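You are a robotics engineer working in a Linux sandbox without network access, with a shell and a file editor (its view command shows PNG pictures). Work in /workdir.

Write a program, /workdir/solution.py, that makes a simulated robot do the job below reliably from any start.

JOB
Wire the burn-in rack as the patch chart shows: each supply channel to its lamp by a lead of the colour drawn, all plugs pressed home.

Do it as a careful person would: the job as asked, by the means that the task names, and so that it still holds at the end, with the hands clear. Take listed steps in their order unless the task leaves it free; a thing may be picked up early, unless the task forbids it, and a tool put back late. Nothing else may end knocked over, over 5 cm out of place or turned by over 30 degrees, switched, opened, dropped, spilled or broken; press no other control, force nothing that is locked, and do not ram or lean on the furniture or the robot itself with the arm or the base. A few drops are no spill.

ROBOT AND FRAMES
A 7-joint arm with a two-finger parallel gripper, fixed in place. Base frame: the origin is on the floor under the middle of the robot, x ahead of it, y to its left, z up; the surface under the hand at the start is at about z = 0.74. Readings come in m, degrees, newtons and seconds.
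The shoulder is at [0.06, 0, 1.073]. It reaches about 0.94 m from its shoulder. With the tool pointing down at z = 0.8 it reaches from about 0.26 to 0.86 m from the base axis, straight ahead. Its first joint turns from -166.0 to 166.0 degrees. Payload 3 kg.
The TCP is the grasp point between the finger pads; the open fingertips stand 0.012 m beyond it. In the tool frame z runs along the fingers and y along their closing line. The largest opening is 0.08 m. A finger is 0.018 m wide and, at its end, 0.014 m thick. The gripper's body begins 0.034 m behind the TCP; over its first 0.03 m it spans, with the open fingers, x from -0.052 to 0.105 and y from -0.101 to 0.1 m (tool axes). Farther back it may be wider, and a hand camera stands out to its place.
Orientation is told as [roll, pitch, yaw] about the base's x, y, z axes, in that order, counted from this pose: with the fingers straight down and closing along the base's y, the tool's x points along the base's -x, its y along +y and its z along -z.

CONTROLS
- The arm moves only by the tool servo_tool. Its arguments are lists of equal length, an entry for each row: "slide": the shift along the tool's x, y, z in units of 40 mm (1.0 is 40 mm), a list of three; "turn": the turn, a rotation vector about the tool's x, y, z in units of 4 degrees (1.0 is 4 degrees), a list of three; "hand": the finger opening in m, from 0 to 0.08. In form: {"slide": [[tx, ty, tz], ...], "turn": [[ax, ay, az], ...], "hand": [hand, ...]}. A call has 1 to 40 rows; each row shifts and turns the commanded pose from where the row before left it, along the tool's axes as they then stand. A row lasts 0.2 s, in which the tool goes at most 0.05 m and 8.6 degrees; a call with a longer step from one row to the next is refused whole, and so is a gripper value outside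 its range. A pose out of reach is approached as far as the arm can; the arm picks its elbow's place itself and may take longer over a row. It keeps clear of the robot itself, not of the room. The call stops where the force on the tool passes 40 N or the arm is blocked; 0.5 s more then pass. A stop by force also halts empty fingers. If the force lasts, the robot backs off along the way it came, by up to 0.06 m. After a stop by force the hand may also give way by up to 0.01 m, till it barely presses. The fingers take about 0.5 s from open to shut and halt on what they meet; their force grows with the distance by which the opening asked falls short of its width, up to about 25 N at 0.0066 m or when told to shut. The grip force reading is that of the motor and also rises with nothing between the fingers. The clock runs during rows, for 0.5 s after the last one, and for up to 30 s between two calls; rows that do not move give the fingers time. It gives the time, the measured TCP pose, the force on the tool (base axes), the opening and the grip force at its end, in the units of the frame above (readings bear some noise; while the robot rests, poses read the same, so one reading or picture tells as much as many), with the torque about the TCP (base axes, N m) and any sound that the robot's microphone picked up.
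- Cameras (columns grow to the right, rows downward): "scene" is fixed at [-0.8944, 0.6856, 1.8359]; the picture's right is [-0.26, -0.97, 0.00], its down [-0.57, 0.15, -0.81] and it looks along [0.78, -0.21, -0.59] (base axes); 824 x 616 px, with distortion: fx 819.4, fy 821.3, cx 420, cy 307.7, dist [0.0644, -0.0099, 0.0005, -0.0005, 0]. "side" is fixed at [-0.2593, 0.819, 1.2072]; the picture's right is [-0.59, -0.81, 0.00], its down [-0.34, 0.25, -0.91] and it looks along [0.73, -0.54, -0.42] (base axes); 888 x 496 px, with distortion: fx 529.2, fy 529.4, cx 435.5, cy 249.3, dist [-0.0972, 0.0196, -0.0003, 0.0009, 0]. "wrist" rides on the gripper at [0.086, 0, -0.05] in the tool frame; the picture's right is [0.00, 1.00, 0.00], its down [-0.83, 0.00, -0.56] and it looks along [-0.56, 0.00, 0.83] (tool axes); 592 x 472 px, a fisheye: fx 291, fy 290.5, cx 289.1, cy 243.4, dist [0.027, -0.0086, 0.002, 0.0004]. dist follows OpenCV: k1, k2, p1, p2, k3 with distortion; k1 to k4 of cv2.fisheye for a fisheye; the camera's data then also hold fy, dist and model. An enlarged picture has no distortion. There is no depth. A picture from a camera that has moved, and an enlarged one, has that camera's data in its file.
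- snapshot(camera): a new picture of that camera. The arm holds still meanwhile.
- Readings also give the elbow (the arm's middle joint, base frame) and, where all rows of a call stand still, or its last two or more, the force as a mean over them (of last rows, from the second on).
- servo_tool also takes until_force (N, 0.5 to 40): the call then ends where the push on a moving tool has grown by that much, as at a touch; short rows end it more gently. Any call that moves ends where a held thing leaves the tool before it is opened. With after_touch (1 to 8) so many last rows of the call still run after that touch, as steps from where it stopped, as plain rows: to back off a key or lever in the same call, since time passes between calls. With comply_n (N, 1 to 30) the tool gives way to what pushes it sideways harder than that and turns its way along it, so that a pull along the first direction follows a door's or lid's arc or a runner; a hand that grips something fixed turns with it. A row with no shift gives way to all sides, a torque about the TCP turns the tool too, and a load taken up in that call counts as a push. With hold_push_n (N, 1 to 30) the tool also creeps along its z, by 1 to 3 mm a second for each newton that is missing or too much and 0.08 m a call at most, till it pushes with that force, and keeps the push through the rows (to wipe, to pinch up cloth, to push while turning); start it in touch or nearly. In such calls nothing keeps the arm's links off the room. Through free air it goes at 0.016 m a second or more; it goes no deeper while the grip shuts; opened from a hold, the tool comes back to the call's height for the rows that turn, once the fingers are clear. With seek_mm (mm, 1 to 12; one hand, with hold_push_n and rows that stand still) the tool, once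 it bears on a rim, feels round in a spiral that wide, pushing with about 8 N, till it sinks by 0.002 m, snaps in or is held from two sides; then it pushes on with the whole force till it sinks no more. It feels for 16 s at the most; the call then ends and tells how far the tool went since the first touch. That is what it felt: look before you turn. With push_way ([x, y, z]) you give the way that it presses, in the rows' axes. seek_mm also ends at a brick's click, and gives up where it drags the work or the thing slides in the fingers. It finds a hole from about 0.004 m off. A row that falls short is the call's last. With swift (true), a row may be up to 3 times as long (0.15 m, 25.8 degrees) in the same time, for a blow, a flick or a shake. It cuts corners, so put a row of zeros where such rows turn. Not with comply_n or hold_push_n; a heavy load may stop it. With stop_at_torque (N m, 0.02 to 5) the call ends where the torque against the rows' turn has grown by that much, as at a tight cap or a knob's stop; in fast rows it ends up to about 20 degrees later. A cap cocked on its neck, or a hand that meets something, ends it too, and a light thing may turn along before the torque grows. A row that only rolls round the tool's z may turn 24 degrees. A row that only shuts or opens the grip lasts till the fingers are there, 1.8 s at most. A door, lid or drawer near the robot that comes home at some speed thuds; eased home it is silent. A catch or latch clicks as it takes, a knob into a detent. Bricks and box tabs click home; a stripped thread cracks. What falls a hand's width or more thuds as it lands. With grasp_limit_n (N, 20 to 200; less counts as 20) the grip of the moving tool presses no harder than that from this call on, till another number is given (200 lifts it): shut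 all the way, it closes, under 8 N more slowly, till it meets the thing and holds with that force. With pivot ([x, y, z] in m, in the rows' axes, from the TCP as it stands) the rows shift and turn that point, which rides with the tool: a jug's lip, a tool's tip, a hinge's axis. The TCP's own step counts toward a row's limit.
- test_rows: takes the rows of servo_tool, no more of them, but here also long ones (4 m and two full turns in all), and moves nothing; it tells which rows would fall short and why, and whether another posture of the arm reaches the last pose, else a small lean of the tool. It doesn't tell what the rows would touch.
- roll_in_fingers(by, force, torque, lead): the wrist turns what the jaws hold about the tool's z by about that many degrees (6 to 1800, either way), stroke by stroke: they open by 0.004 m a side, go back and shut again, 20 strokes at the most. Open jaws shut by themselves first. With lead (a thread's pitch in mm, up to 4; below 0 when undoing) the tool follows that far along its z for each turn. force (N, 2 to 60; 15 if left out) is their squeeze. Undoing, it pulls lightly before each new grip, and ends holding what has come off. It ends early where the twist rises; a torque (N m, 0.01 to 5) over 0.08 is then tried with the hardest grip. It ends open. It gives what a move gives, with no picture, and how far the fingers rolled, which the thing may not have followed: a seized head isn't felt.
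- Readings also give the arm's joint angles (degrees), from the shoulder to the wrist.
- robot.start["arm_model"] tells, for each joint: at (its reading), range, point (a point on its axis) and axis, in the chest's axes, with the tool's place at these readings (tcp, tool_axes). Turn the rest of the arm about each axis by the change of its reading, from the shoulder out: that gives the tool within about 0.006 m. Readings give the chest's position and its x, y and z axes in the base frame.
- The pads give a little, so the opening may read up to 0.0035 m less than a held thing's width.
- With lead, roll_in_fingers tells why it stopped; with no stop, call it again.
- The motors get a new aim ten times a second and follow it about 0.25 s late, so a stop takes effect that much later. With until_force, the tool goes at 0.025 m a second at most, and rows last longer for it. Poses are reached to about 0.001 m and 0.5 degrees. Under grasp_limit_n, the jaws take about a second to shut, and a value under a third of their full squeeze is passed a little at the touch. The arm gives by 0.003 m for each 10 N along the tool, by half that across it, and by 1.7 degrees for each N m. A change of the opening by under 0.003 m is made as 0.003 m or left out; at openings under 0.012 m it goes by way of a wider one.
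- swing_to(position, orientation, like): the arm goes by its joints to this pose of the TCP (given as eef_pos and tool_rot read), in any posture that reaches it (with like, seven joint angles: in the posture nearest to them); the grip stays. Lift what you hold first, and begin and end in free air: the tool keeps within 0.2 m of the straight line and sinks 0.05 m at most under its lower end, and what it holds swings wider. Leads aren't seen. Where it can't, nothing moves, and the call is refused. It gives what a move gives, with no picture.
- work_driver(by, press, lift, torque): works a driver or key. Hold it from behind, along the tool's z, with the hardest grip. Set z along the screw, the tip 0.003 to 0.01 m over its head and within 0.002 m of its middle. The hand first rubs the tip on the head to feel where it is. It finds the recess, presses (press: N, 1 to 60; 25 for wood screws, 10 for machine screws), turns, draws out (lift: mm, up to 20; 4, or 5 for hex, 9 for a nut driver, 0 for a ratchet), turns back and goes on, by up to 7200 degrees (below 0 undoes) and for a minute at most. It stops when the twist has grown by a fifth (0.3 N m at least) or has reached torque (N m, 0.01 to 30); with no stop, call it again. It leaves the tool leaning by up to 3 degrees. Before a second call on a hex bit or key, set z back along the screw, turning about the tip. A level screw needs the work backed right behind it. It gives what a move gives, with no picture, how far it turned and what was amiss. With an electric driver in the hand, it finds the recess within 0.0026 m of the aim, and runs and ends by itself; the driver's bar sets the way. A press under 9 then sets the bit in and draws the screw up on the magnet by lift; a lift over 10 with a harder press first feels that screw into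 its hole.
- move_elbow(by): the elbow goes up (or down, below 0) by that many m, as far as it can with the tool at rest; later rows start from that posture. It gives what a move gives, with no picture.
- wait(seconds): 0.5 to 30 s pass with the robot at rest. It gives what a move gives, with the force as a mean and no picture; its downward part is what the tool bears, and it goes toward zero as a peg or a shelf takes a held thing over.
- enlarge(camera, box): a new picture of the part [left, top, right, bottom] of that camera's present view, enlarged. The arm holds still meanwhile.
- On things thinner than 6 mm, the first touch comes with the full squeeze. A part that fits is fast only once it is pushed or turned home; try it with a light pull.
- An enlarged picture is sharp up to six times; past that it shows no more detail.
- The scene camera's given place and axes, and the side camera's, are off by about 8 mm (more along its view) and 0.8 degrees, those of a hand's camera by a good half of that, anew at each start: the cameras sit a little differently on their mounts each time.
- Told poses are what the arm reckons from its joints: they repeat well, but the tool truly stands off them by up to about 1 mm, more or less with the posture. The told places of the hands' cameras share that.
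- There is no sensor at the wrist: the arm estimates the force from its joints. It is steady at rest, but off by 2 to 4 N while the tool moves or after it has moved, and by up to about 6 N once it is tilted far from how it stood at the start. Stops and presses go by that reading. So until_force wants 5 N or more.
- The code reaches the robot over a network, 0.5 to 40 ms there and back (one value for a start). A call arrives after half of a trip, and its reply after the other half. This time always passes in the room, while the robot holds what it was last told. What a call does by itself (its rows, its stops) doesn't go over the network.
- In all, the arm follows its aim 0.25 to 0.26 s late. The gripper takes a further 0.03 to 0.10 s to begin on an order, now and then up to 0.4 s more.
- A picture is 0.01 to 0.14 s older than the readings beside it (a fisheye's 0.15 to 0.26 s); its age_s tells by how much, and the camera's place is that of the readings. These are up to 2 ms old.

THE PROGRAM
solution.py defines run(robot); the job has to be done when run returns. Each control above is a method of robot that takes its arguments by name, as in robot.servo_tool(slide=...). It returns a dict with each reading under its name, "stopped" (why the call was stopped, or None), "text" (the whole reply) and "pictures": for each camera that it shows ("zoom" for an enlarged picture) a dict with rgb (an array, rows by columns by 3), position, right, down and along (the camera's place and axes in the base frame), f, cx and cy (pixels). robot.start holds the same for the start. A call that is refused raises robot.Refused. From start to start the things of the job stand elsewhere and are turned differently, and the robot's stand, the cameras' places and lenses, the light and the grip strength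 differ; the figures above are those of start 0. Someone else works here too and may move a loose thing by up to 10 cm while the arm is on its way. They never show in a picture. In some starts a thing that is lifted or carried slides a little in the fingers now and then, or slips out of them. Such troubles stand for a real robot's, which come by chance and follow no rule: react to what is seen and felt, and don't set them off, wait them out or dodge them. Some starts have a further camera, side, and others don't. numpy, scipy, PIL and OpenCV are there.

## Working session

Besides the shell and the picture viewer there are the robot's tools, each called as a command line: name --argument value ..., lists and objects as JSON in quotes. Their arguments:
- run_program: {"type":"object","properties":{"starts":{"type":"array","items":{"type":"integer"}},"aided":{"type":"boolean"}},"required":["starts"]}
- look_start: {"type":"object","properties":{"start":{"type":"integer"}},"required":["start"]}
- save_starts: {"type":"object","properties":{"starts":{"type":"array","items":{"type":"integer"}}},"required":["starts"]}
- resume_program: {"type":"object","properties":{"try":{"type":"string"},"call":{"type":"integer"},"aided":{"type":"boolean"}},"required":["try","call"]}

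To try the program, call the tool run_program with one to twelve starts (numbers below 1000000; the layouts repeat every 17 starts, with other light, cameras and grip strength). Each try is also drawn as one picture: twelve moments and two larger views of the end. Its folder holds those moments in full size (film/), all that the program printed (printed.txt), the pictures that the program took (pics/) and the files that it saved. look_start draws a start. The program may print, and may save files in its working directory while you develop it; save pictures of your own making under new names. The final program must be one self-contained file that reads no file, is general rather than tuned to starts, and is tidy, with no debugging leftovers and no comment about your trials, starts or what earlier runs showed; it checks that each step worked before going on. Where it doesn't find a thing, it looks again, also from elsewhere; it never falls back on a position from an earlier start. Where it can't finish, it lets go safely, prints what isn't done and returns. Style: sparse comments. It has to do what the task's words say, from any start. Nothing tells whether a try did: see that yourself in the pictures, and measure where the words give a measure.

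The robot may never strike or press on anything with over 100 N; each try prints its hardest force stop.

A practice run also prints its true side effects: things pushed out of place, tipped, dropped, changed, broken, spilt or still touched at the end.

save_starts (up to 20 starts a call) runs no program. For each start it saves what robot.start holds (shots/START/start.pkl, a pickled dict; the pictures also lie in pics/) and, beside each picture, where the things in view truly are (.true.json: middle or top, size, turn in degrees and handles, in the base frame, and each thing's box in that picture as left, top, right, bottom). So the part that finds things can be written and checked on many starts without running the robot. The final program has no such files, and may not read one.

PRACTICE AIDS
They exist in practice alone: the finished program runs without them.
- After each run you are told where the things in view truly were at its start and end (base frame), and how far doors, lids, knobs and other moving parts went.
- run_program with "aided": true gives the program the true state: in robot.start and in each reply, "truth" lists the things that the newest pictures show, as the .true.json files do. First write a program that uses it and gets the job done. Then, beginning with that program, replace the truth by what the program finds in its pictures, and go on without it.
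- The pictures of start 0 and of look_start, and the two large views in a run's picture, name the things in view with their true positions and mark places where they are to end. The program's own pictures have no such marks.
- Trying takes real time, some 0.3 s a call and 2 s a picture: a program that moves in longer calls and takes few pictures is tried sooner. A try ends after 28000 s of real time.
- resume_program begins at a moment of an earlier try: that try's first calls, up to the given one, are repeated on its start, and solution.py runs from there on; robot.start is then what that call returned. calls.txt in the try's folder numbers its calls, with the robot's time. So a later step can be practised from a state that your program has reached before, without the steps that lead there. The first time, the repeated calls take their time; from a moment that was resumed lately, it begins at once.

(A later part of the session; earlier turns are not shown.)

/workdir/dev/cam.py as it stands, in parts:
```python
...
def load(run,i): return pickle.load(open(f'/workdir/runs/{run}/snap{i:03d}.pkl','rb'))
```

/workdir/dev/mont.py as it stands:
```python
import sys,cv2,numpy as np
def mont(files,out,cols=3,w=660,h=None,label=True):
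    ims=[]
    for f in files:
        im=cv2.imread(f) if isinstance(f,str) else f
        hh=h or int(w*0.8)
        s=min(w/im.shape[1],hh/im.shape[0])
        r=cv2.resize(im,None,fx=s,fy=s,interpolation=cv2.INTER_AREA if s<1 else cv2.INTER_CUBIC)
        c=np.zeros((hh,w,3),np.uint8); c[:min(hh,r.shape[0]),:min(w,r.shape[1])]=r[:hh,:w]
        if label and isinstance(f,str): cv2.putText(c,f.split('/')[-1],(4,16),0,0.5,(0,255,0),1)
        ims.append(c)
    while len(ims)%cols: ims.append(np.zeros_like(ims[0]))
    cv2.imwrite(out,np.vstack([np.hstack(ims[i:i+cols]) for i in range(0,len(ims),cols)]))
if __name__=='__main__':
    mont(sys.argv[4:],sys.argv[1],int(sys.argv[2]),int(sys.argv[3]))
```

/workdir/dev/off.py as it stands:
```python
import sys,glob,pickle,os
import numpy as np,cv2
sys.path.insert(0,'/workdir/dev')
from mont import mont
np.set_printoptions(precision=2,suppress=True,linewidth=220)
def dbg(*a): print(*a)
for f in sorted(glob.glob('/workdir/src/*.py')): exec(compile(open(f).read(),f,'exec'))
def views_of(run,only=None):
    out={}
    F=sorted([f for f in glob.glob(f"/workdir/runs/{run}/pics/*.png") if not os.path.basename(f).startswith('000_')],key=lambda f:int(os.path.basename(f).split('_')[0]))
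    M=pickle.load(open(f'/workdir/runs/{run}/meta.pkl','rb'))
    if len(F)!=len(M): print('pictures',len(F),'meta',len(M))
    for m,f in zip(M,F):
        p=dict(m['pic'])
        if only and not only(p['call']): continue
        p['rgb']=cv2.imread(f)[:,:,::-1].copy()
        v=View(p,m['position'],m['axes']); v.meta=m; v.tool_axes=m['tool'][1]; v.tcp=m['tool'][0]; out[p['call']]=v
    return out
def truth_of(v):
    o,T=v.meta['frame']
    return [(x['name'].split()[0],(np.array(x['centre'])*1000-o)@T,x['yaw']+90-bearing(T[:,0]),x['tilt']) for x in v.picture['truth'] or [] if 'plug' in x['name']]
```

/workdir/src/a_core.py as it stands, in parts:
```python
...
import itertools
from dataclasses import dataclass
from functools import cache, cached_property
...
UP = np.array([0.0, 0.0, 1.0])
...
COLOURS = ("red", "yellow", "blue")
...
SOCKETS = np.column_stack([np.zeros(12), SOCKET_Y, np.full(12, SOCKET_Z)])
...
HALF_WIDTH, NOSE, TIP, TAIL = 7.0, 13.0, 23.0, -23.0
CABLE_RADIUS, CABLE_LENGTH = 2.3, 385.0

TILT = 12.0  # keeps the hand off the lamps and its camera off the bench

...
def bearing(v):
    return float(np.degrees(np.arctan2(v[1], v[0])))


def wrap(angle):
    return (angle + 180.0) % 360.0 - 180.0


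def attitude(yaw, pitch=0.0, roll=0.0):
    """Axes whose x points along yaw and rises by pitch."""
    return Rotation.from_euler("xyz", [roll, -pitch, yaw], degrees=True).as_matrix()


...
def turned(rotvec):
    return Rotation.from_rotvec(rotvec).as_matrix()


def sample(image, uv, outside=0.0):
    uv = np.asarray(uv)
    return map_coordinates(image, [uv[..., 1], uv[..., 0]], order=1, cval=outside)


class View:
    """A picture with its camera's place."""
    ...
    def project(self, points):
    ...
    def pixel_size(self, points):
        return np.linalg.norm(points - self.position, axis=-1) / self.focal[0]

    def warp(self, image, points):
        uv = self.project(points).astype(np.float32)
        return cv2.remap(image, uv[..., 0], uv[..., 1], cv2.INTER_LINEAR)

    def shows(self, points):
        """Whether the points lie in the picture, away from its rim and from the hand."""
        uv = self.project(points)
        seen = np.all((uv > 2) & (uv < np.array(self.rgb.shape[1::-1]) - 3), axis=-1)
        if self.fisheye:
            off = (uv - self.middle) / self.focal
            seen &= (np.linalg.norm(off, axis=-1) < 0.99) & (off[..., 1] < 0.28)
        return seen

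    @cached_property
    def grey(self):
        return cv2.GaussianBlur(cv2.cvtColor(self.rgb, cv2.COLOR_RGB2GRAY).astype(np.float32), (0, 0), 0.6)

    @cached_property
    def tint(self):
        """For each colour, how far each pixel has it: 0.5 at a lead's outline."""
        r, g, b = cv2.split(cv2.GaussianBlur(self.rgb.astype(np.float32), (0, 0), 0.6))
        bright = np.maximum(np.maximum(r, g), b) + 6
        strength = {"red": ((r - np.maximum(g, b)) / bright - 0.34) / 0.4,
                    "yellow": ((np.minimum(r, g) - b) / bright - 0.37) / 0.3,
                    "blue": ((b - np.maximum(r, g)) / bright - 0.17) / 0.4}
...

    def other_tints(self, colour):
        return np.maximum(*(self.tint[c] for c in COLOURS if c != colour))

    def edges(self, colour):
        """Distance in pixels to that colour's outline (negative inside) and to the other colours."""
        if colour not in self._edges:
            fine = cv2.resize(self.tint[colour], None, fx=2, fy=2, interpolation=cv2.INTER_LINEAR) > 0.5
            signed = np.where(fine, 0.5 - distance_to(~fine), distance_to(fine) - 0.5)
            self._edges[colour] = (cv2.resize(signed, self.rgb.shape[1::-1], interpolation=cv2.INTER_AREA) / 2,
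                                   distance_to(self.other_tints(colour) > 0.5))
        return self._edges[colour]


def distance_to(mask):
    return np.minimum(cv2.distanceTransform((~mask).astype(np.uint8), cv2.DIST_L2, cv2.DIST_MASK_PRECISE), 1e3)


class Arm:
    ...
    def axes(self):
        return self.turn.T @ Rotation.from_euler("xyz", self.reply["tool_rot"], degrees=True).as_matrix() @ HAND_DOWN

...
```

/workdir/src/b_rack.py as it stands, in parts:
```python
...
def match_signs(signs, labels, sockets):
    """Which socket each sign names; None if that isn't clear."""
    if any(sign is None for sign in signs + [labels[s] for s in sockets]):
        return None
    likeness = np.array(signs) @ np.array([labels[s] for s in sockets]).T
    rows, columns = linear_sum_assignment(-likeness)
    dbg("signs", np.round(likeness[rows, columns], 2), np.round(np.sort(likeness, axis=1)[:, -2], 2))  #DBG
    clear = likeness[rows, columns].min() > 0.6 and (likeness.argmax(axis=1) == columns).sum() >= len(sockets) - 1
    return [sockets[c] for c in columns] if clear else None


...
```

View /workdir/view/a.png

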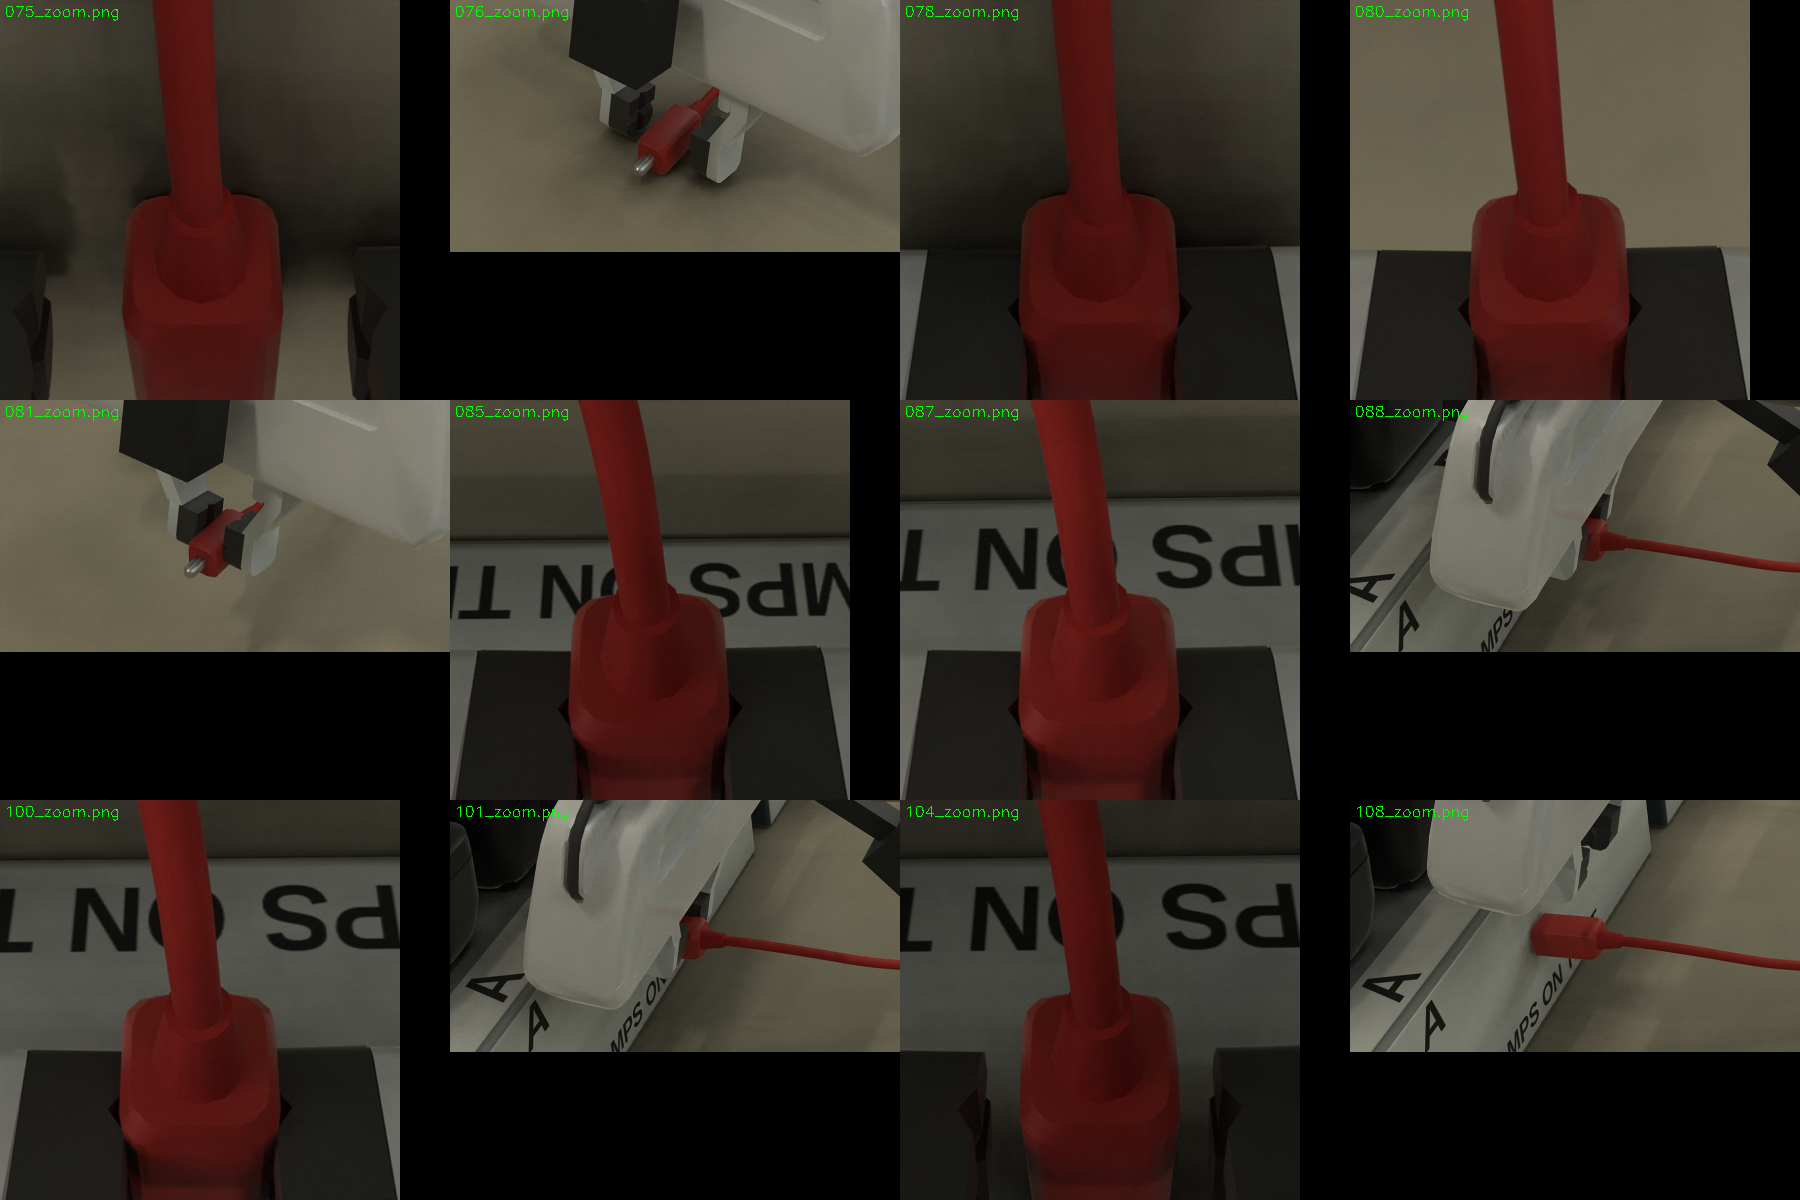

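```bash
cd /workdir; cat > src/c_leads.py <<'E'
# Plugs and cables

def ring(along, half, corner):
    angles = np.radians([90 * side + a for side in range(4) for a in (0, 30, 60, 90)])
    sides = np.repeat([[1, 1], [-1, 1], [-1, -1], [1, -1]], 4, axis=0) * (half - corner)
    return np.column_stack([np.full(16, along), sides + corner * np.column_stack([np.cos(angles), np.sin(angles)])])


BODY = np.vstack([ring(s * x, half, corner) for s in (1, -1) for x, half, corner in ((13, 5.8, 2.0), (11.8, 7, 3.0))])
RELIEF = np.vstack([ring(-NOSE, 4.5, 4.5), ring(TAIL, 3.0, 3.0)])
CABLE_ROOT = np.vstack([ring(TAIL, 3.2, 3.2), ring(TAIL - 15, 5.0, 5.0)])
CORE = np.array(list(itertools.product(np.linspace(-10, 10, 7), (-4, -2, 0, 2, 4), (0,))), float)


@dataclass(eq=False)
class Plug:
    colour: str
    centre: np.ndarray
    axes: np.ndarray  # x points along the pin
    score: float = 0.0
    socket: int = None

    @property
    def yaw(self):
        return bearing(self.axes[:, 0])

    @property
    def pitch(self):
        return float(np.degrees(np.arcsin(self.axes[2, 0])))

    def at(self, along):
        return self.centre + along * self.axes[:, 0]

    def place(self, points):
        return self.centre + points @ self.axes.T

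    def moved(self, change):
        """Shifted and turned (rotation vector) in its own axes."""
        return replace(self, centre=self.place(change[:3]), axes=self.axes @ turned(np.radians(change[3:])))


def seated(colour, socket):
    return Plug(colour, SOCKETS[socket] - [NOSE, 0, 0], np.eye(3), socket=socket)


def outline(plug, view):
    """The points of a plug, in its own axes, that make its outline in a view."""
    parts = (BODY, RELIEF, CABLE_ROOT)
    images = [view.project(plug.place(part)).astype(np.float32) for part in parts]
    loops = [cv2.convexHull(uv, returnPoints=False).ravel() for uv in images]
    found = []
    for i, count in ((0, 48), (1, 20)):
        loop = np.append(loops[i], loops[i][0])
        arc = np.append(0, np.cumsum(np.linalg.norm(np.diff(images[i][loop], axis=0), axis=1)))
        both = np.column_stack([np.interp(np.arange(count) * arc[-1] / count, arc, column)
                                for column in np.hstack([parts[i], images[i]])[loop].T])
        others = [images[k][loops[k]] for k in range(3) if k != i]
        found += [row[:3] for row in both if all(cv2.pointPolygonTest(o, tuple(row[3:]), False) < 0 for o in others)]
    return np.array(found).reshape(-1, 3)


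def open_outline(plug, view):
    """The part of the outline that nothing of another colour, nor a finger, lies against."""
    points = outline(plug, view)
    places = plug.place(points)
    free = view.shows(places) & (sample(view.edges(plug.colour)[1], view.project(places)) > 1.5)
    return points[free]


def outline_miss(plug, view, points):
    return sample(view.edges(plug.colour)[0], view.project(points)) * view.pixel_size(points)


def likeness(plug, view):
    """From 0 to 1, how well a view bears the plug out."""
    points = plug.place(open_outline(plug, view))
    if len(points) < 12:
        return 0.0
    core = view.project(plug.place(CORE))
    own, other = sample(view.tint[plug.colour], core), sample(view.other_tints(plug.colour), core)
    tolerance = 0.5 + 0.5 * view.pixel_size(plug.centre)
    on_edge = np.exp(-(outline_miss(plug, view, points) / tolerance) ** 2).mean()
    return float(on_edge * np.minimum(own + other, 1).mean() ** 2 * min(1.0, 2 * own.mean()))


def fit_plug(guess, views, spread):
    """Move the plug, by about spread (mm and degrees, its own axes), till its outline fits the views."""
    views = [view for view in views if view.shows(guess.place(BODY)).mean() > 0.7]
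    if not views:
        return replace(guess, score=0.0)
    change, nudges = np.zeros(6), np.vstack([np.zeros(6), np.diag([0.3] * 3 + [1.5] * 3)])
    for scale in (3.0, 2.0, 1.4, 1.0, 0.7, 0.5, 0.5):
        trials = [guess.moved(change + nudge) for nudge in nudges]
        normal = np.diag(1 / np.square(spread))
        pull = -normal @ change
        for view in views:
            points = open_outline(trials[0], view)
            miss = outline_miss(guess, view, np.array([trial.place(points) for trial in trials]))
            slope = (miss[1:] - miss[0]) / nudges.sum(axis=0)[:, None]
            weight = (1 + (miss[0] / scale) ** 2) ** -2 / (0.5 + view.pixel_size(guess.centre)) ** 2
            normal += (slope * weight) @ slope.T
            pull -= (slope * weight) @ miss[0]
        change += np.linalg.solve(normal, pull)
    plug = guess.moved(change)
    scores = [likeness(plug, view) for view in views]
    return replace(plug, score=float(np.average(scores, weights=[v.pixel_size(plug.centre) ** -2 for v in views])))


LYING = (8.0, 8.0, 3.0, 10.0, 6.0, 30.0)
INSIDE = np.vstack([CORE * [1.1, 1.3, 0], [[x, 0, 0] for x in range(-14, -32, -2)]])
AROUND = np.array([[x, s * 10.5, 0] for x in range(-12, 13, 4) for s in (1, -1)]
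                  + [[x, s * 7.5, 0] for x in range(-18, -28, -3) for s in (1, -1)]
                  + [[x, y, 0] for x in (17, 19) for y in (-6, -3, 0, 3, 6)], float)


def plug_guesses(view, colour):
    """Rough poses of whatever is thick enough to be a plug lying on the bench."""
    x, y = np.mgrid[-400:-10:1.5, -540:540:1.5]
    level = np.stack([x, y, np.full_like(x, HALF_WIDTH)], axis=-1)
    usable = view.shows(level) & (view.pixel_size(level) < 1.8)
    disc = cv2.getStructuringElement(cv2.MORPH_ELLIPSE, (11, 11)).astype(np.float32)
    thick = cv2.filter2D(view.warp(view.tint[colour], level) * usable, -1, disc / disc.sum())
    thick = cv2.GaussianBlur(thick, (0, 0), 1.5)
    peaks = (thick > 0.42) & (thick == cv2.dilate(thick, np.ones((11, 11), np.uint8)))
    shifts = np.array(list(itertools.product(range(-6, 7, 3), range(-6, 7, 3), (0,))), float)
    turns = np.array([attitude(yaw) for yaw in range(0, 360, 12)])
    pattern = shifts[:, None, None] + np.vstack([INSIDE, AROUND]) @ turns.transpose(0, 2, 1)
    for peak in level[peaks]:
        tint = sample(view.tint[colour], view.project(peak + pattern))
        match = tint[..., :len(INSIDE)].mean(axis=-1) - 0.7 * tint[..., len(INSIDE):].mean(axis=-1)
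        shift, turn = np.unravel_index(match.argmax(), match.shape)
        if match.max() > 0.4:
            for flip in (0, 180):
                yield Plug(colour, peak + shifts[shift], turns[turn] @ attitude(flip), score=match.max())


def loose_plugs(views, colour, plugged):
    """The plugs of a colour that lie on the bench, the clearest first."""
    guesses, found = [], []
    for guess in sorted((g for view in views for g in plug_guesses(view, colour)), key=lambda g: -g.score):
        if all(np.linalg.norm(guess.at(TIP) - other.at(TIP)) > 7 for other in guesses):
            guesses.append(guess)
    for plug in sorted((fit_plug(guess, views, LYING) for guess in guesses), key=lambda p: -p.score):
        dbg2('   cand', colour, plug.centre, round(plug.yaw), round(plug.pitch), round(plug.score, 2))  #DBG
        if plug.score > 0.35 and all(np.linalg.norm(plug.centre - other.centre) > 11 for other in found + plugged):
            found.append(plug)
    return found
E
sed -i 's/^from dataclasses import dataclass$/from dataclasses import dataclass, replace/' src/a_core.py
sed -i 's/    likeness = np.array(signs)/    alike = np.array(signs)/; s/linear_sum_assignment(-likeness)/linear_sum_assignment(-alike)/; s/np.round(likeness\[rows, columns\], 2), np.round(np.sort(likeness/np.round(alike[rows, columns], 2), np.round(np.sort(alike/; s/clear = likeness\[rows, columns\].min() > 0.6 and (likeness.argmax/clear = alike[rows, columns].min() > 0.6 and (alike.argmax/' src/b_rack.py
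sed -i 's/^def dbg(\*a): print(\*a)$/def dbg(*a): print(*a)\ndef dbg2(*a):\n    if os.environ.get("V"): print(*a)/' dev/off.py
cd dev; cat > t_plug.py <<'E'
from off import *
import time
for run in sys.argv[1:]:
    V=list(views_of(run,lambda c:c>=34).values())
    T=truth_of(V[1]); t=time.time()
    for c in COLOURS:
        for p in loose_plugs(V,c,[]):
            m=min(T,key=lambda x:np.linalg.norm(x[1]-p.centre)) if T else None
            print(run,c,p.centre,'yaw %.0f pitch %.0f score %.2f'%(p.yaw,p.pitch,p.score),(p.centre-m[1],round(wrap(p.yaw-m[2])),m[3]) if m else '')
    print(time.time()-t)
E
V=1 python t_plug.py 006_start1; python t_plug.py 006_start10 006_start14
```

```text
   cand red [-93.47 338.6    7.95] 37 0 0.87
   cand red [-124.42 -148.96    7.09] -22 1 0.87
   cand red [-60.39 287.07   7.78] 36 1 0.86
   cand red [-148.68 -203.6     6.84] -26 1 0.86
   cand red [-60.53 286.93   7.77] -144 0 0.77
   cand red [-93.75 338.36   8.  ] -143 0 0.76
   cand red [-125.09 -148.75    7.09] 157 0 0.71
   cand red [-149.36 -203.28    6.91] 154 1 0.7
   cand red [-226.14  253.16    7.16] -156 0 0.05
   cand red [-134.98  306.07    7.33] -143 0 0.04
   cand red [-245.87  232.17    6.77] -136 0 0.04
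   cand red [-209.77  262.89    6.79] 37 0 0.04
   cand red [-247.51  232.8     6.95] 51 0 0.04
   cand red [-135.96  306.5     7.23] 35 -1 0.04
   cand red [-226.49  253.57    7.12] 25 0 0.03
   cand red [-328.85 -103.52    6.64] -117 0 0.03
   cand red [-329.02 -101.98    6.94] 60 0 0.02
   cand red [-179.57 -118.5     5.86] 139 0 0.01
   cand red [-177.94 -118.62    6.03] -33 1 0.01
006_start1 red [-93.47 338.6    7.95] yaw 37 pitch 0 score 0.87 
006_start1 red [-124.42 -148.96    7.09] yaw -22 pitch 1 score 0.87 
006_start1 red [-60.39 287.07   7.78] yaw 36 pitch 1 score 0.86 
006_start1 red [-148.68 -203.6     6.84] yaw -26 pitch 1 score 0.86 
   cand yellow [-103.8   -87.49    6.76] -29 1 0.84
   cand yellow [-107.43   72.49    7.07] -22 0 0.84
   cand yellow [-107.34   72.48    7.07] -22 0 0.84
   cand yellow [-100.65  -29.07    7.19] -6 0 0.83
   cand yellow [-103.8   -87.49    6.8 ] -29 1 0.83
   cand yellow [-142.15   24.51    6.92] -35 0 0.83
   cand yellow [-104.14  -87.32    6.72] 151 0 0.69
   cand yellow [-101.32  -29.03    7.22] 175 1 0.69
   cand yellow [-142.62   24.87    6.75] 145 1 0.69
   cand yellow [-107.57   72.55    7.02] 158 1 0.69
   cand yellow [-108.23   72.83    7.06] 158 1 0.69
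   cand yellow [-216.34  -20.43    7.36] 149 0 0.06
   cand yellow [-204.73  -23.3     7.37] -34 0 0.06
   cand yellow [-218.12  -20.11    7.12] -35 0 0.06
   cand yellow [-203.63  -23.79    7.58] 148 0 0.05
   cand yellow [-293.9   -16.51    9.16] 148 -1 0.02
   cand yellow [-292.63  -17.02    8.18] -25 1 0.01
   cand yellow [-296.1    28.37    6.98] -11 0 0.01
   cand yellow [-296.69   21.63    6.31] -173 0 0.01
006_start1 yellow [-103.8   -87.49    6.76] yaw -29 pitch 1 score 0.84 
006_start1 yellow [-107.43   72.49    7.07] yaw -22 pitch -0 score 0.84 
006_start1 yellow [-100.65  -29.07    7.19] yaw -6 pitch 0 score 0.83 
006_start1 yellow [-142.15   24.51    6.92] yaw -35 pitch 0 score 0.83 
   cand blue [ -91.67 -315.42    7.14] -1 0 0.93
   cand blue [ -91.68 -315.44    7.12] -2 0 0.93
   cand blue [-86.54 181.05   7.46] 0 0 0.9
   cand blue [ -90.63 -253.38    7.2 ] -1 0 0.9
   cand blue [-90.71 242.13   7.7 ] 10 1 0.86
   cand blue [ -92.24 -315.35    7.3 ] 179 0 0.76
   cand blue [-87.11 180.98   7.55] -179 1 0.75
   cand blue [ -91.4  -253.32    7.39] 179 1 0.74
   cand blue [-90.99 242.11   7.8 ] -170 0 0.72
006_start1 blue [ -91.67 -315.42    7.14] yaw -1 pitch -0 score 0.93 
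006_start1 blue [-86.54 181.05   7.46] yaw -0 pitch 0 score 0.90 
006_start1 blue [ -90.63 -253.38    7.2 ] yaw -1 pitch -0 score 0.90 
006_start1 blue [-90.71 242.13   7.7 ] yaw 10 pitch 1 score 0.86 
1.9898512363433838
006_start10 red [ -59.38 -153.72    7.21] yaw -6 pitch 1 score 0.84 
006_start10 red [-161.81  306.79    7.06] yaw -34 pitch -0 score 0.82 
006_start10 red [ -64.99 -215.43    7.07] yaw -7 pitch 0 score 0.82 
006_start10 red [-127.23  358.02    7.14] yaw -33 pitch -1 score 0.79 
006_start10 yellow [-111.01   82.37    7.36] yaw 16 pitch -0 score 0.81 
006_start10 yellow [-89.02 -39.55   7.03] yaw -22 pitch 1 score 0.79 
006_start10 yellow [-113.69  -96.54    6.88] yaw -19 pitch 1 score 0.78 
006_start10 yellow [-83.85  28.79   7.05] yaw 14 pitch 0 score 0.78 
006_start10 blue [-115.75 -275.6     7.09] yaw 12 pitch -0 score 0.93 
006_start10 blue [-82.23 221.78   7.63] yaw 33 pitch 0 score 0.92 
006_start10 blue [-102.82 -336.31    7.05] yaw 11 pitch -0 score 0.92 
006_start10 blue [-49.03 169.5    7.56] yaw 32 pitch 0 score 0.90 
1.8200650215148926
006_start14 red [-67.99 334.44   7.21] yaw 4 pitch 0 score 0.89 
006_start14 red [-72.05 396.5    7.03] yaw 4 pitch 0 score 0.89 
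006_start14 red [-148.43 -178.52    7.  ] yaw 3 pitch -0 score 0.88 
006_start14 red [ -88.45 -225.81    6.94] yaw 19 pitch 1 score 0.88 
006_start14 yellow [-102.47   37.63    7.76] yaw 31 pitch 0 score 0.88 
006_start14 yellow [-133.86   90.98    7.69] yaw 31 pitch -1 score 0.87 
006_start14 yellow [-125.51  -38.72    7.39] yaw 21 pitch -0 score 0.87 
006_start14 yellow [-103.31  -96.46    7.41] yaw 21 pitch 0 score 0.87 
006_start14 blue [-103.02 -304.12    6.97] yaw -21 pitch 0 score 0.89 
006_start14 blue [-126.3  -361.53    6.64] yaw -22 pitch 1 score 0.88 
006_start14 blue [-108.6   231.76    7.35] yaw -14 pitch 0 score 0.84 
006_start14 blue [-122.92  171.62    7.36] yaw -13 pitch 0 score 0.84 
1.3710482120513916
```

```bash
cd /workdir; python - <<'E'
s=open('src/c_leads.py').read()
s=s.replace('''    core = view.project(plug.place(CORE))
    own, other = sample(view.tint[plug.colour], core), sample(view.other_tints(plug.colour), core)
    tolerance = 0.5 + 0.5 * view.pixel_size(plug.centre)
    on_edge = np.exp(-(outline_miss(plug, view, points) / tolerance) ** 2).mean()
    return float(on_edge * np.minimum(own + other, 1).mean() ** 2 * min(1.0, 2 * own.mean()))
''','''    inside = view.project(plug.place(np.vstack([CORE, NECK])))
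    own = sample(view.tint[plug.colour], inside)
    filled = np.minimum(own + sample(view.other_tints[plug.colour], inside), 1)
    tolerance = 0.5 + 0.5 * view.pixel_size(plug.centre)
    on_edge = np.exp(-(outline_miss(plug, view, points) / tolerance) ** 2).mean()
    return float(on_edge * filled[:len(CORE)].mean() ** 2 * filled[len(CORE):].mean() * min(1.0, 2 * own.mean()))
''')
s=s.replace('''(-4, -2, 0, 2, 4), (0,))), float)
''','''(-4, -2, 0, 2, 4), (0,))), float)
NECK = np.array([[x, 0, 0] for x in range(-16, -30, -2)], float)
''',1)
s=s.replace("INSIDE = np.vstack([CORE * [1.1, 1.3, 0], [[x, 0, 0] for x in range(-14, -32, -2)]])","INSIDE = np.vstack([CORE * 1.2, NECK])")
s+='''

STRIDE = 7.0
BENDS = np.array([b for b in itertools.product((-0.4, -0.24, -0.1, 0, 0.1, 0.24, 0.4), repeat=2) if np.hypot(*b) < 0.45])


def off_cable(points, views, colour):
    """How badly the views deny that a cable of that colour runs through the points."""
    total, weights = np.zeros(len(points)), np.full(len(points), 0.05)
    for view in views:
        uv, size = view.project(points), view.pixel_size(points)
        own, other = (sample(distance, uv) * size for distance in view.edges(colour))
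        miss = np.minimum(np.clip(own + 1.6, 0, 5), 1.2 + other)
        weight = view.shows(points) / np.maximum(size, 1.0) ** 2
        total, weights = total + weight * miss**2, weights + weight
    return (total + 0.1) / weights


def trace(plug, views, length, width=250):
    """The likeliest courses of a plug's cable over that length: their points and costs, best first."""
    paths, ways, costs = plug.at(TAIL)[None, None], -plug.axes[None, :, 0], np.zeros(1)
    for _ in range(round(length / STRIDE)):
        side = np.cross(UP, ways) + 1e-6
        side /= np.linalg.norm(side, axis=1, keepdims=True)
        ways = (ways[:, None] + BENDS @ np.stack([side, np.cross(ways, side)], axis=1)).reshape(-1, 3)
        ways /= np.linalg.norm(ways, axis=1, keepdims=True)
        parents = np.repeat(np.arange(len(paths)), len(BENDS))
        points = paths[parents, -1] + STRIDE * ways
        costs = ((costs[:, None] + 8 * (BENDS**2).sum(axis=1)).ravel() + off_cable(points, views, plug.colour)
                 + np.maximum(1.0 - points[:, 2], 0))
        order = np.argsort(costs)[:12 * width]
        cells = np.round(np.hstack([points[order] / (2.5, 2.5, 4), ways[order] * 4])) @ (1e3 ** np.arange(6) % 1000003)
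        keep = order[np.sort(np.unique(cells, return_index=True)[1])[:width]]
        paths, ways, costs = np.hstack([paths[parents[keep]], points[keep, None]]), ways[keep], costs[keep]
    return paths, costs


def join_costs(plugs, views):
    """For each two plugs, how unlikely it is that one cable joins them."""
    halves = [trace(plug, views, CABLE_LENGTH / 2) for plug in plugs]
    table = np.zeros((len(plugs), len(plugs)))
    for (i, (a, cost_a)), (j, (b, cost_b)) in itertools.combinations(enumerate(halves), 2):
        way_a, way_b = (a[:, -1] - a[:, -2])[:, None] / STRIDE, (b[:, -2] - b[:, -1]) / STRIDE
        gap = b[:, -1] - a[:, None, -1]
        along = (gap * (way_a + way_b) / 2).sum(axis=2)
        across = np.linalg.norm(gap - along[..., None] * (way_a + way_b) / 2, axis=2)
        total = cost_a[:, None] + cost_b + (along / 6) ** 2 + (across / 3) ** 2 + 6 * ((way_a - way_b) ** 2).sum(axis=2)
        table[i, j] = table[j, i] = min(total.min(), 300.0)
        k = np.unravel_index(total.argmin(), total.shape); TRACES[plugs[i], plugs[j]] = (np.vstack([a[k[0]], b[k[1]][::-1]]), table[i, j], along[k])  #DBG
    return table
'''
open('src/c_leads.py','w').write(s)
s=open('src/a_core.py').read()
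s=s.replace('''    def other_tints(self, colour):
        return np.maximum(*(self.tint[c] for c in COLOURS if c != colour))
''','''    @cached_property
    def other_tints(self):
        return {colour: np.maximum(*(self.tint[c] for c in COLOURS if c != colour)) for colour in COLOURS}
''').replace("self.other_tints(colour)","self.other_tints[colour]")
s=s.replace("TILT = 12.0","TRACES = {}  #DBG\nTILT = 12.0")
open('src/a_core.py','w').write(s)
E
cd dev; cat > t_trace.py <<'E'
from off import *
import time
def ortho(V,res=0.8):
    X,Y=np.mgrid[30:-360:-res,500:-500:-res]
    G=np.stack([X,Y,0*X+4],-1)
    acc=np.zeros(X.shape+(3,)); best=np.full(X.shape,1e9)
    for v in V:
        im=v.warp(v.rgb,G); s=np.where(v.shows(G),v.pixel_size(G),1e9)
        m=s<best; acc[m]=im[m]; best[m]=s[m]
    return np.ascontiguousarray(acc[:,:,::-1].astype(np.uint8)),lambda p:np.int32(np.stack([(500-p[...,1])/res,(30-p[...,0])/res],-1))
if __name__=='__main__':
  ims=[]
  for run in sys.argv[1:]:
    V=list(views_of(run,lambda c:c>=34).values()); im,px=ortho(V)
    for c in COLOURS:
        P=sorted(loose_plugs(V,c,[]),key=lambda p:-p.centre[1]); t=time.time(); TRACES.clear()
        T=join_costs(P,V); print(run,c,[round(p.score,2) for p in P],T[np.triu_indices(4,1)].round(0),round(time.time()-t,1))
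        for (a,b),(path,cost,al) in TRACES.items():
            if cost<150: print('    ',round(cost),'along %.0f'%al,'zmax %.0f'%path[:,2].max()); cv2.polylines(im,[px(path)],False,(255,255,255),1)
    ims.append(im)
  cv2.imwrite('../view/a.png',np.vstack(ims))
E
python t_trace.py 006_start1 006_start10 006_start14
```

```text
006_start1 red [0.87, 0.85, 0.85, 0.84] [ 69. 300. 300. 300. 300.  42.] 1.1
     69 along 28 zmax 8
     42 along 29 zmax 7
006_start1 yellow [0.81, 0.81, 0.82, 0.83] [116. 300. 300. 300. 300.  43.] 1.1
     116 along 18 zmax 8
     43 along 27 zmax 71
006_start1 blue [0.84, 0.86, 0.84, 0.88] [ 47. 300. 300. 300. 300.  60.] 1.1
     47 along 26 zmax 8
     60 along 28 zmax 7
006_start10 red [0.78, 0.82, 0.82, 0.81] [ 21. 300. 300. 300. 300.  40.] 1.1
     21 along 12 zmax 27
     40 along 28 zmax 7
006_start10 yellow [0.8, 0.78, 0.79, 0.78] [36. 36. 13. 36. 36. 35.] 1.1
     36 along 27 zmax 8
     36 along 25 zmax 8
     13 along 11 zmax 8
     36 along -0 zmax 7
     36 along 26 zmax 7
     35 along 25 zmax 7
006_start10 blue [0.87, 0.85, 0.89, 0.86] [ 54. 300. 300. 300. 300.  51.] 1.1
     54 along 29 zmax 8
     51 along 28 zmax 7
006_start14 red [0.84, 0.86, 0.84, 0.8] [ 53. 300. 300. 300. 300.  78.] 1.1
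     53 along 26 zmax 7
     78 along 30 zmax 7
006_start14 yellow [0.82, 0.82, 0.82, 0.8] [ 52. 300. 300. 300. 300. 214.] 1.1
     52 along 27 zmax 8
006_start14 blue [0.8, 0.8, 0.85, 0.83] [ 41. 300. 300. 300. 300.  43.] 1.1
     41 along 26 zmax 7
     43 along 27 zmax 7
```

View /workdir/view/a.png

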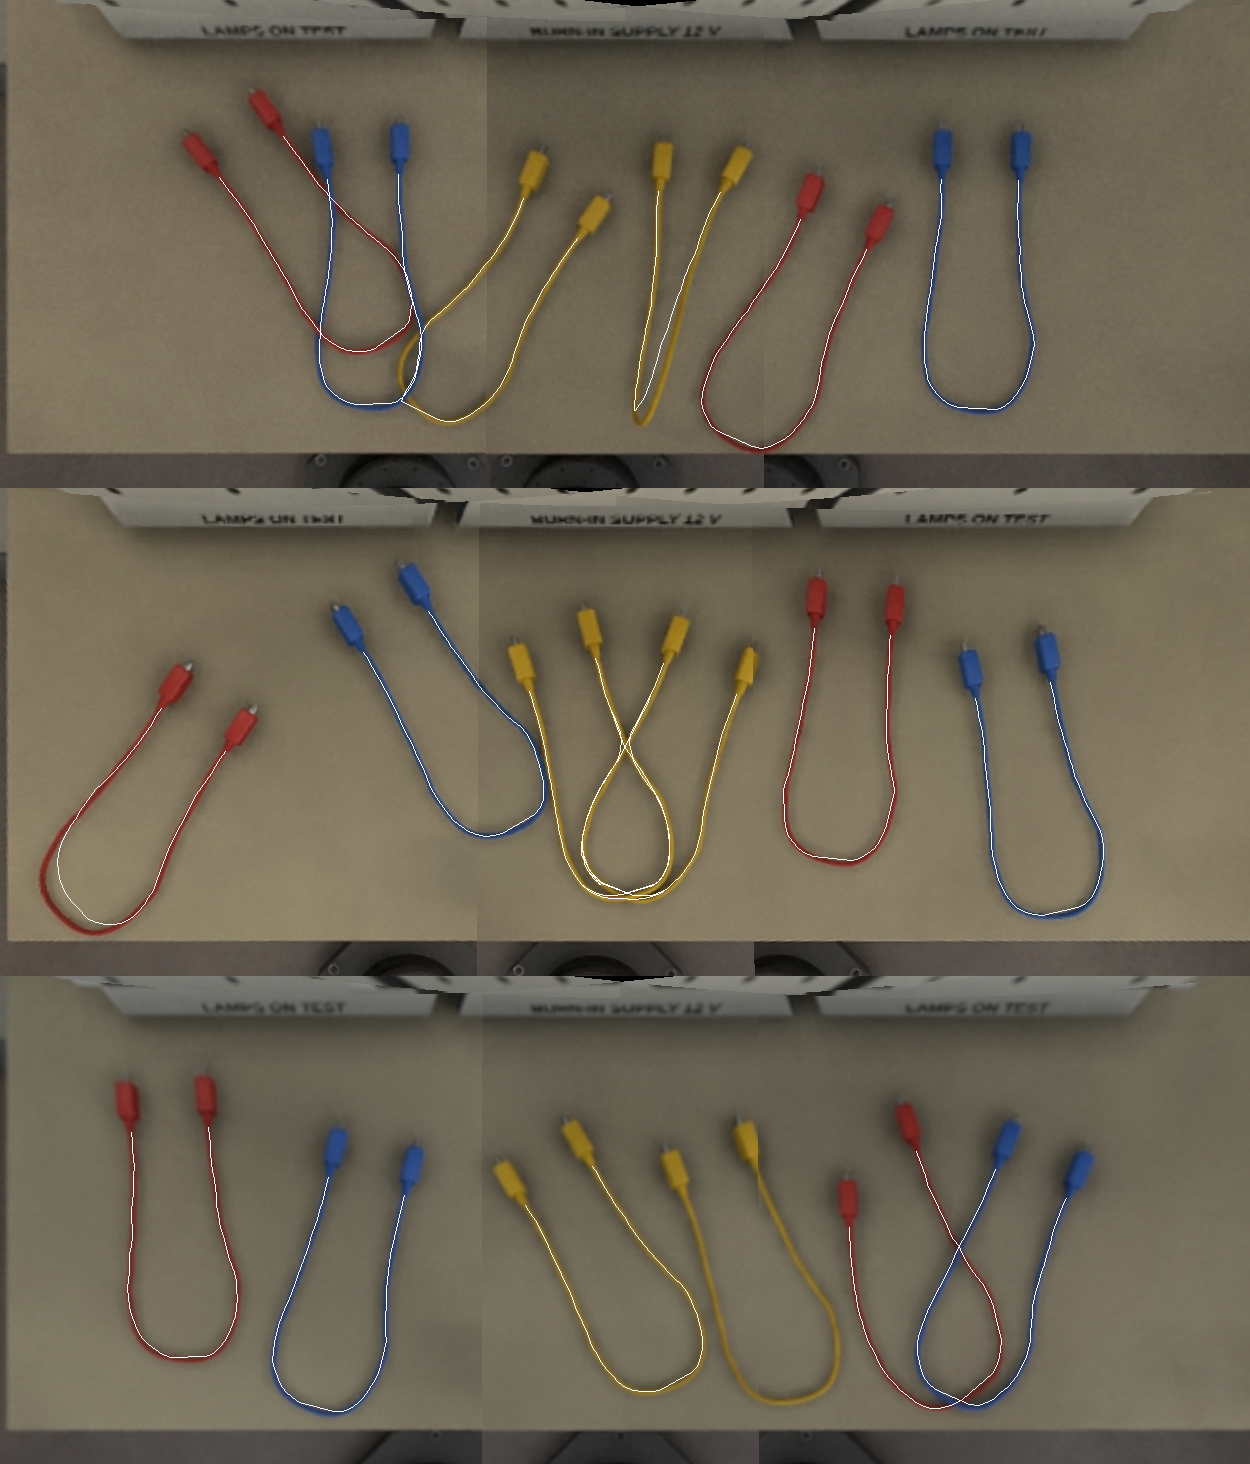

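```bash
cd /workdir/dev; cat > t_mask.py <<'E'
from off import *
ims=[]
for run in sys.argv[1:]:
    for v in list(views_of(run,lambda c:c>=34).values()):
        t=v.tint; m=np.stack([t['blue']>0.5,t['yellow']>0.5,(t['red']>0.5)|(t['yellow']>0.5)],-1).astype(np.uint8)*255
        ims.append(m[:340])
mont(ims,'../view/a.png',3,592,340)
E
python t_mask.py 006_start1 006_start10 006_start14
```

```text
(no output)
```

View /workdir/view/a.png

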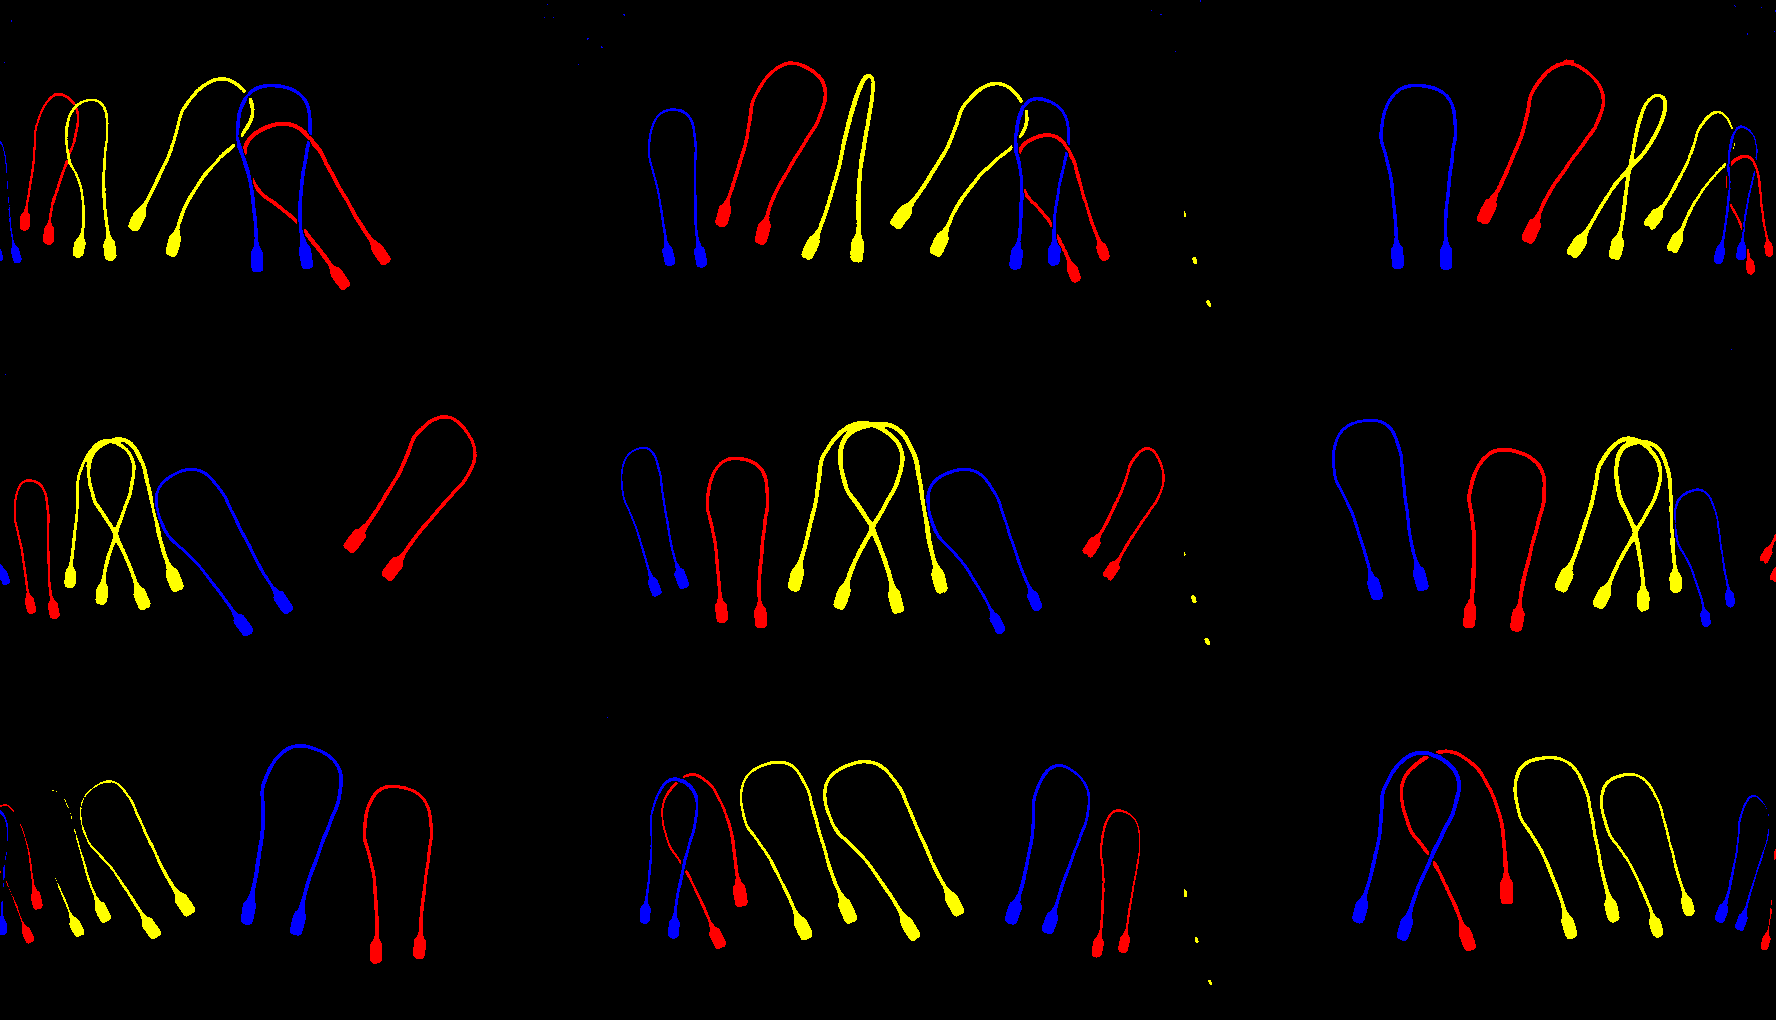

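```bash
cd /workdir/dev; cat > t_col.py <<'E'
from off import *
R=[]
for s in range(37):
    st=pickle.load(open(f'../shots/{s}/start.pkl','rb')); p=st['pictures']['wrist']; im=cv2.GaussianBlur(np.asarray(p['rgb']).astype(np.float32),(0,0),0.6)
    v=View(p,np.zeros(3),np.eye(3)); t=v.tint
    lead=np.maximum(t['red'],t['yellow'])>0.7
    near=(distance_to(lead)<20)&(distance_to(np.maximum(t['blue'],lead)>0.5)>5); near[330:]=False
    if near.sum()<100: continue
    b=np.median(im[near],axis=0); row=[s,*b,b[1]/b[0],b[2]/b[0]]
    out=[]
    for c in COLOURS:
        m=distance_to(t[c]<0.5)>2.2; m[330:]=False
        if m.sum()<10: out+= [np.nan]*2; continue
        x=np.median(im[m],axis=0)
        def f(x):
            r,g,bb=x; br=max(x)+6
            return {'red':(r-max(g,bb))/br,'yellow':(min(r,g)-bb)/br,'blue':(bb-max(r,g))/br}[c]
        out+=[f(x),f(b)]
    R.append(row+out)
R=np.array(R); print(R[:,:]); print(np.nanmin(R,0)); print(np.nanmax(R,0))
E
python t_col.py
```

```text
[[  0.   105.71  99.97  80.97   0.95   0.77   0.62   0.05   0.53   0.17   0.41  -0.22]
 [  1.   102.41  93.24  76.29   0.91   0.74   0.63   0.08   0.53   0.16   0.4   -0.24]
 [  2.   117.79 105.95  84.23   0.9    0.72   0.64   0.1    0.57   0.18   0.39  -0.27]
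 [  3.   136.05 123.23  99.71   0.91   0.73   0.63   0.09    nan    nan   0.4   -0.26]
 [  4.   111.5  103.68  84.43   0.93   0.76   0.65   0.07   0.56   0.16   0.42  -0.23]
 [  5.   118.37 108.81  85.19   0.92   0.72   0.64   0.08   0.58   0.19   0.38  -0.27]
 [  6.   111.47  98.44  80.5    0.88   0.72   0.63   0.11   0.54   0.15   0.41  -0.26]
 [  7.   119.98 108.53  88.19   0.9    0.74   0.65   0.09   0.54   0.16   0.4   -0.25]
 [  8.   108.44  97.14  76.84   0.9    0.71   0.64   0.1    0.56   0.18   0.4   -0.28]
 [  9.   108.51 102.72  84.65   0.95   0.78   0.63   0.05   0.56   0.16   0.42  -0.21]
 [ 10.   127.18 115.88  92.1    0.91   0.72   0.65   0.08   0.56   0.18   0.4   -0.26]
 [ 11.   106.45  99.83  83.66   0.94   0.79   0.63   0.06   0.56   0.14   0.42  -0.2 ]
 [ 12.   137.87 136.88 117.35   0.99   0.85   0.62   0.01   0.59   0.14   0.41  -0.14]
 [ 13.   121.17 110.44  89.4    0.91   0.74   0.64   0.08   0.55   0.17   0.42  -0.25]
 [ 14.   108.58 101.83  85.33   0.94   0.79   0.64   0.06   0.55   0.14   0.43  -0.2 ]
 [ 15.   120.46 114.73  92.28   0.95   0.77   0.6    0.05   0.57   0.18   0.39  -0.22]
 [ 16.   125.45 116.68  96.41   0.93   0.77   0.62   0.07   0.55   0.15   0.42  -0.22]
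 [ 17.   118.09 107.37  86.35   0.91   0.73   0.64   0.09   0.55   0.17   0.4   -0.26]
 [ 18.   129.29 116.28  93.91   0.9    0.73   0.63   0.1    0.56   0.17   0.4   -0.26]
 [ 19.   108.51 102.97  83.86   0.95   0.77   0.61   0.05   0.58   0.17   0.4   -0.22]
 [ 20.   116.62 109.05  89.68   0.94   0.77   0.64   0.06   0.57   0.16   0.38  -0.22]
 [ 21.   118.11 111.6   93.03   0.94   0.79   0.61   0.05   0.56   0.15   0.41  -0.2 ]
 [ 22.   116.2  107.01  87.53   0.92   0.75   0.64   0.08   0.56   0.16   0.4   -0.23]
 [ 23.   129.89 129.91 110.84   1.     0.85   0.6   -0.     0.6    0.14   0.43  -0.14]
 [ 24.   101.58  90.94  70.75   0.9    0.7    0.64   0.1    0.57   0.19   0.39  -0.29]
 [ 25.   112.17 103.15  83.16   0.92   0.74   0.61   0.08   0.56   0.17   0.4   -0.25]
 [ 26.   114.97 105.69  85.89   0.92   0.75   0.65   0.08   0.56   0.16   0.42  -0.24]
 [ 27.   127.54 121.54  98.72   0.95   0.77   0.64   0.04   0.56   0.17   0.42  -0.22]
 [ 28.   120.69 107.39  86.38   0.89   0.72   0.64   0.1     nan    nan   0.4   -0.27]
 [ 29.   120.19 107.33  85.4    0.89   0.71   0.63   0.1    0.56   0.17   0.39  -0.28]
 [ 30.   128.45 116.97  93.74   0.91   0.73   0.64   0.09   0.56   0.17   0.39  -0.26]
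 [ 31.   123.59 112.39  91.51   0.91   0.74   0.65   0.09   0.56   0.16   0.42  -0.25]
 [ 32.   111.41 103.57  84.76   0.93   0.76   0.64   0.07   0.55   0.16   0.43  -0.23]
 [ 33.   117.57 112.1   92.05   0.95   0.78   0.63   0.04   0.56   0.16   0.42  -0.21]
 [ 34.   104.58  95.92  76.58   0.92   0.73   0.62   0.08   0.58   0.17   0.41  -0.25]
 [ 35.   110.88 107.11  88.35   0.97   0.8    0.63   0.03   0.56   0.16   0.42  -0.19]
 [ 36.   113.75 107.99  88.96   0.95   0.78   0.65   0.05   0.57   0.16   0.43  -0.21]]
[  0.   101.58  90.94  70.75   0.88   0.7    0.6   -0.     0.53   0.14   0.38  -0.29]
[ 36.   137.87 136.88 117.35   1.     0.85   0.65   0.11   0.6    0.19   0.43  -0.14]
```

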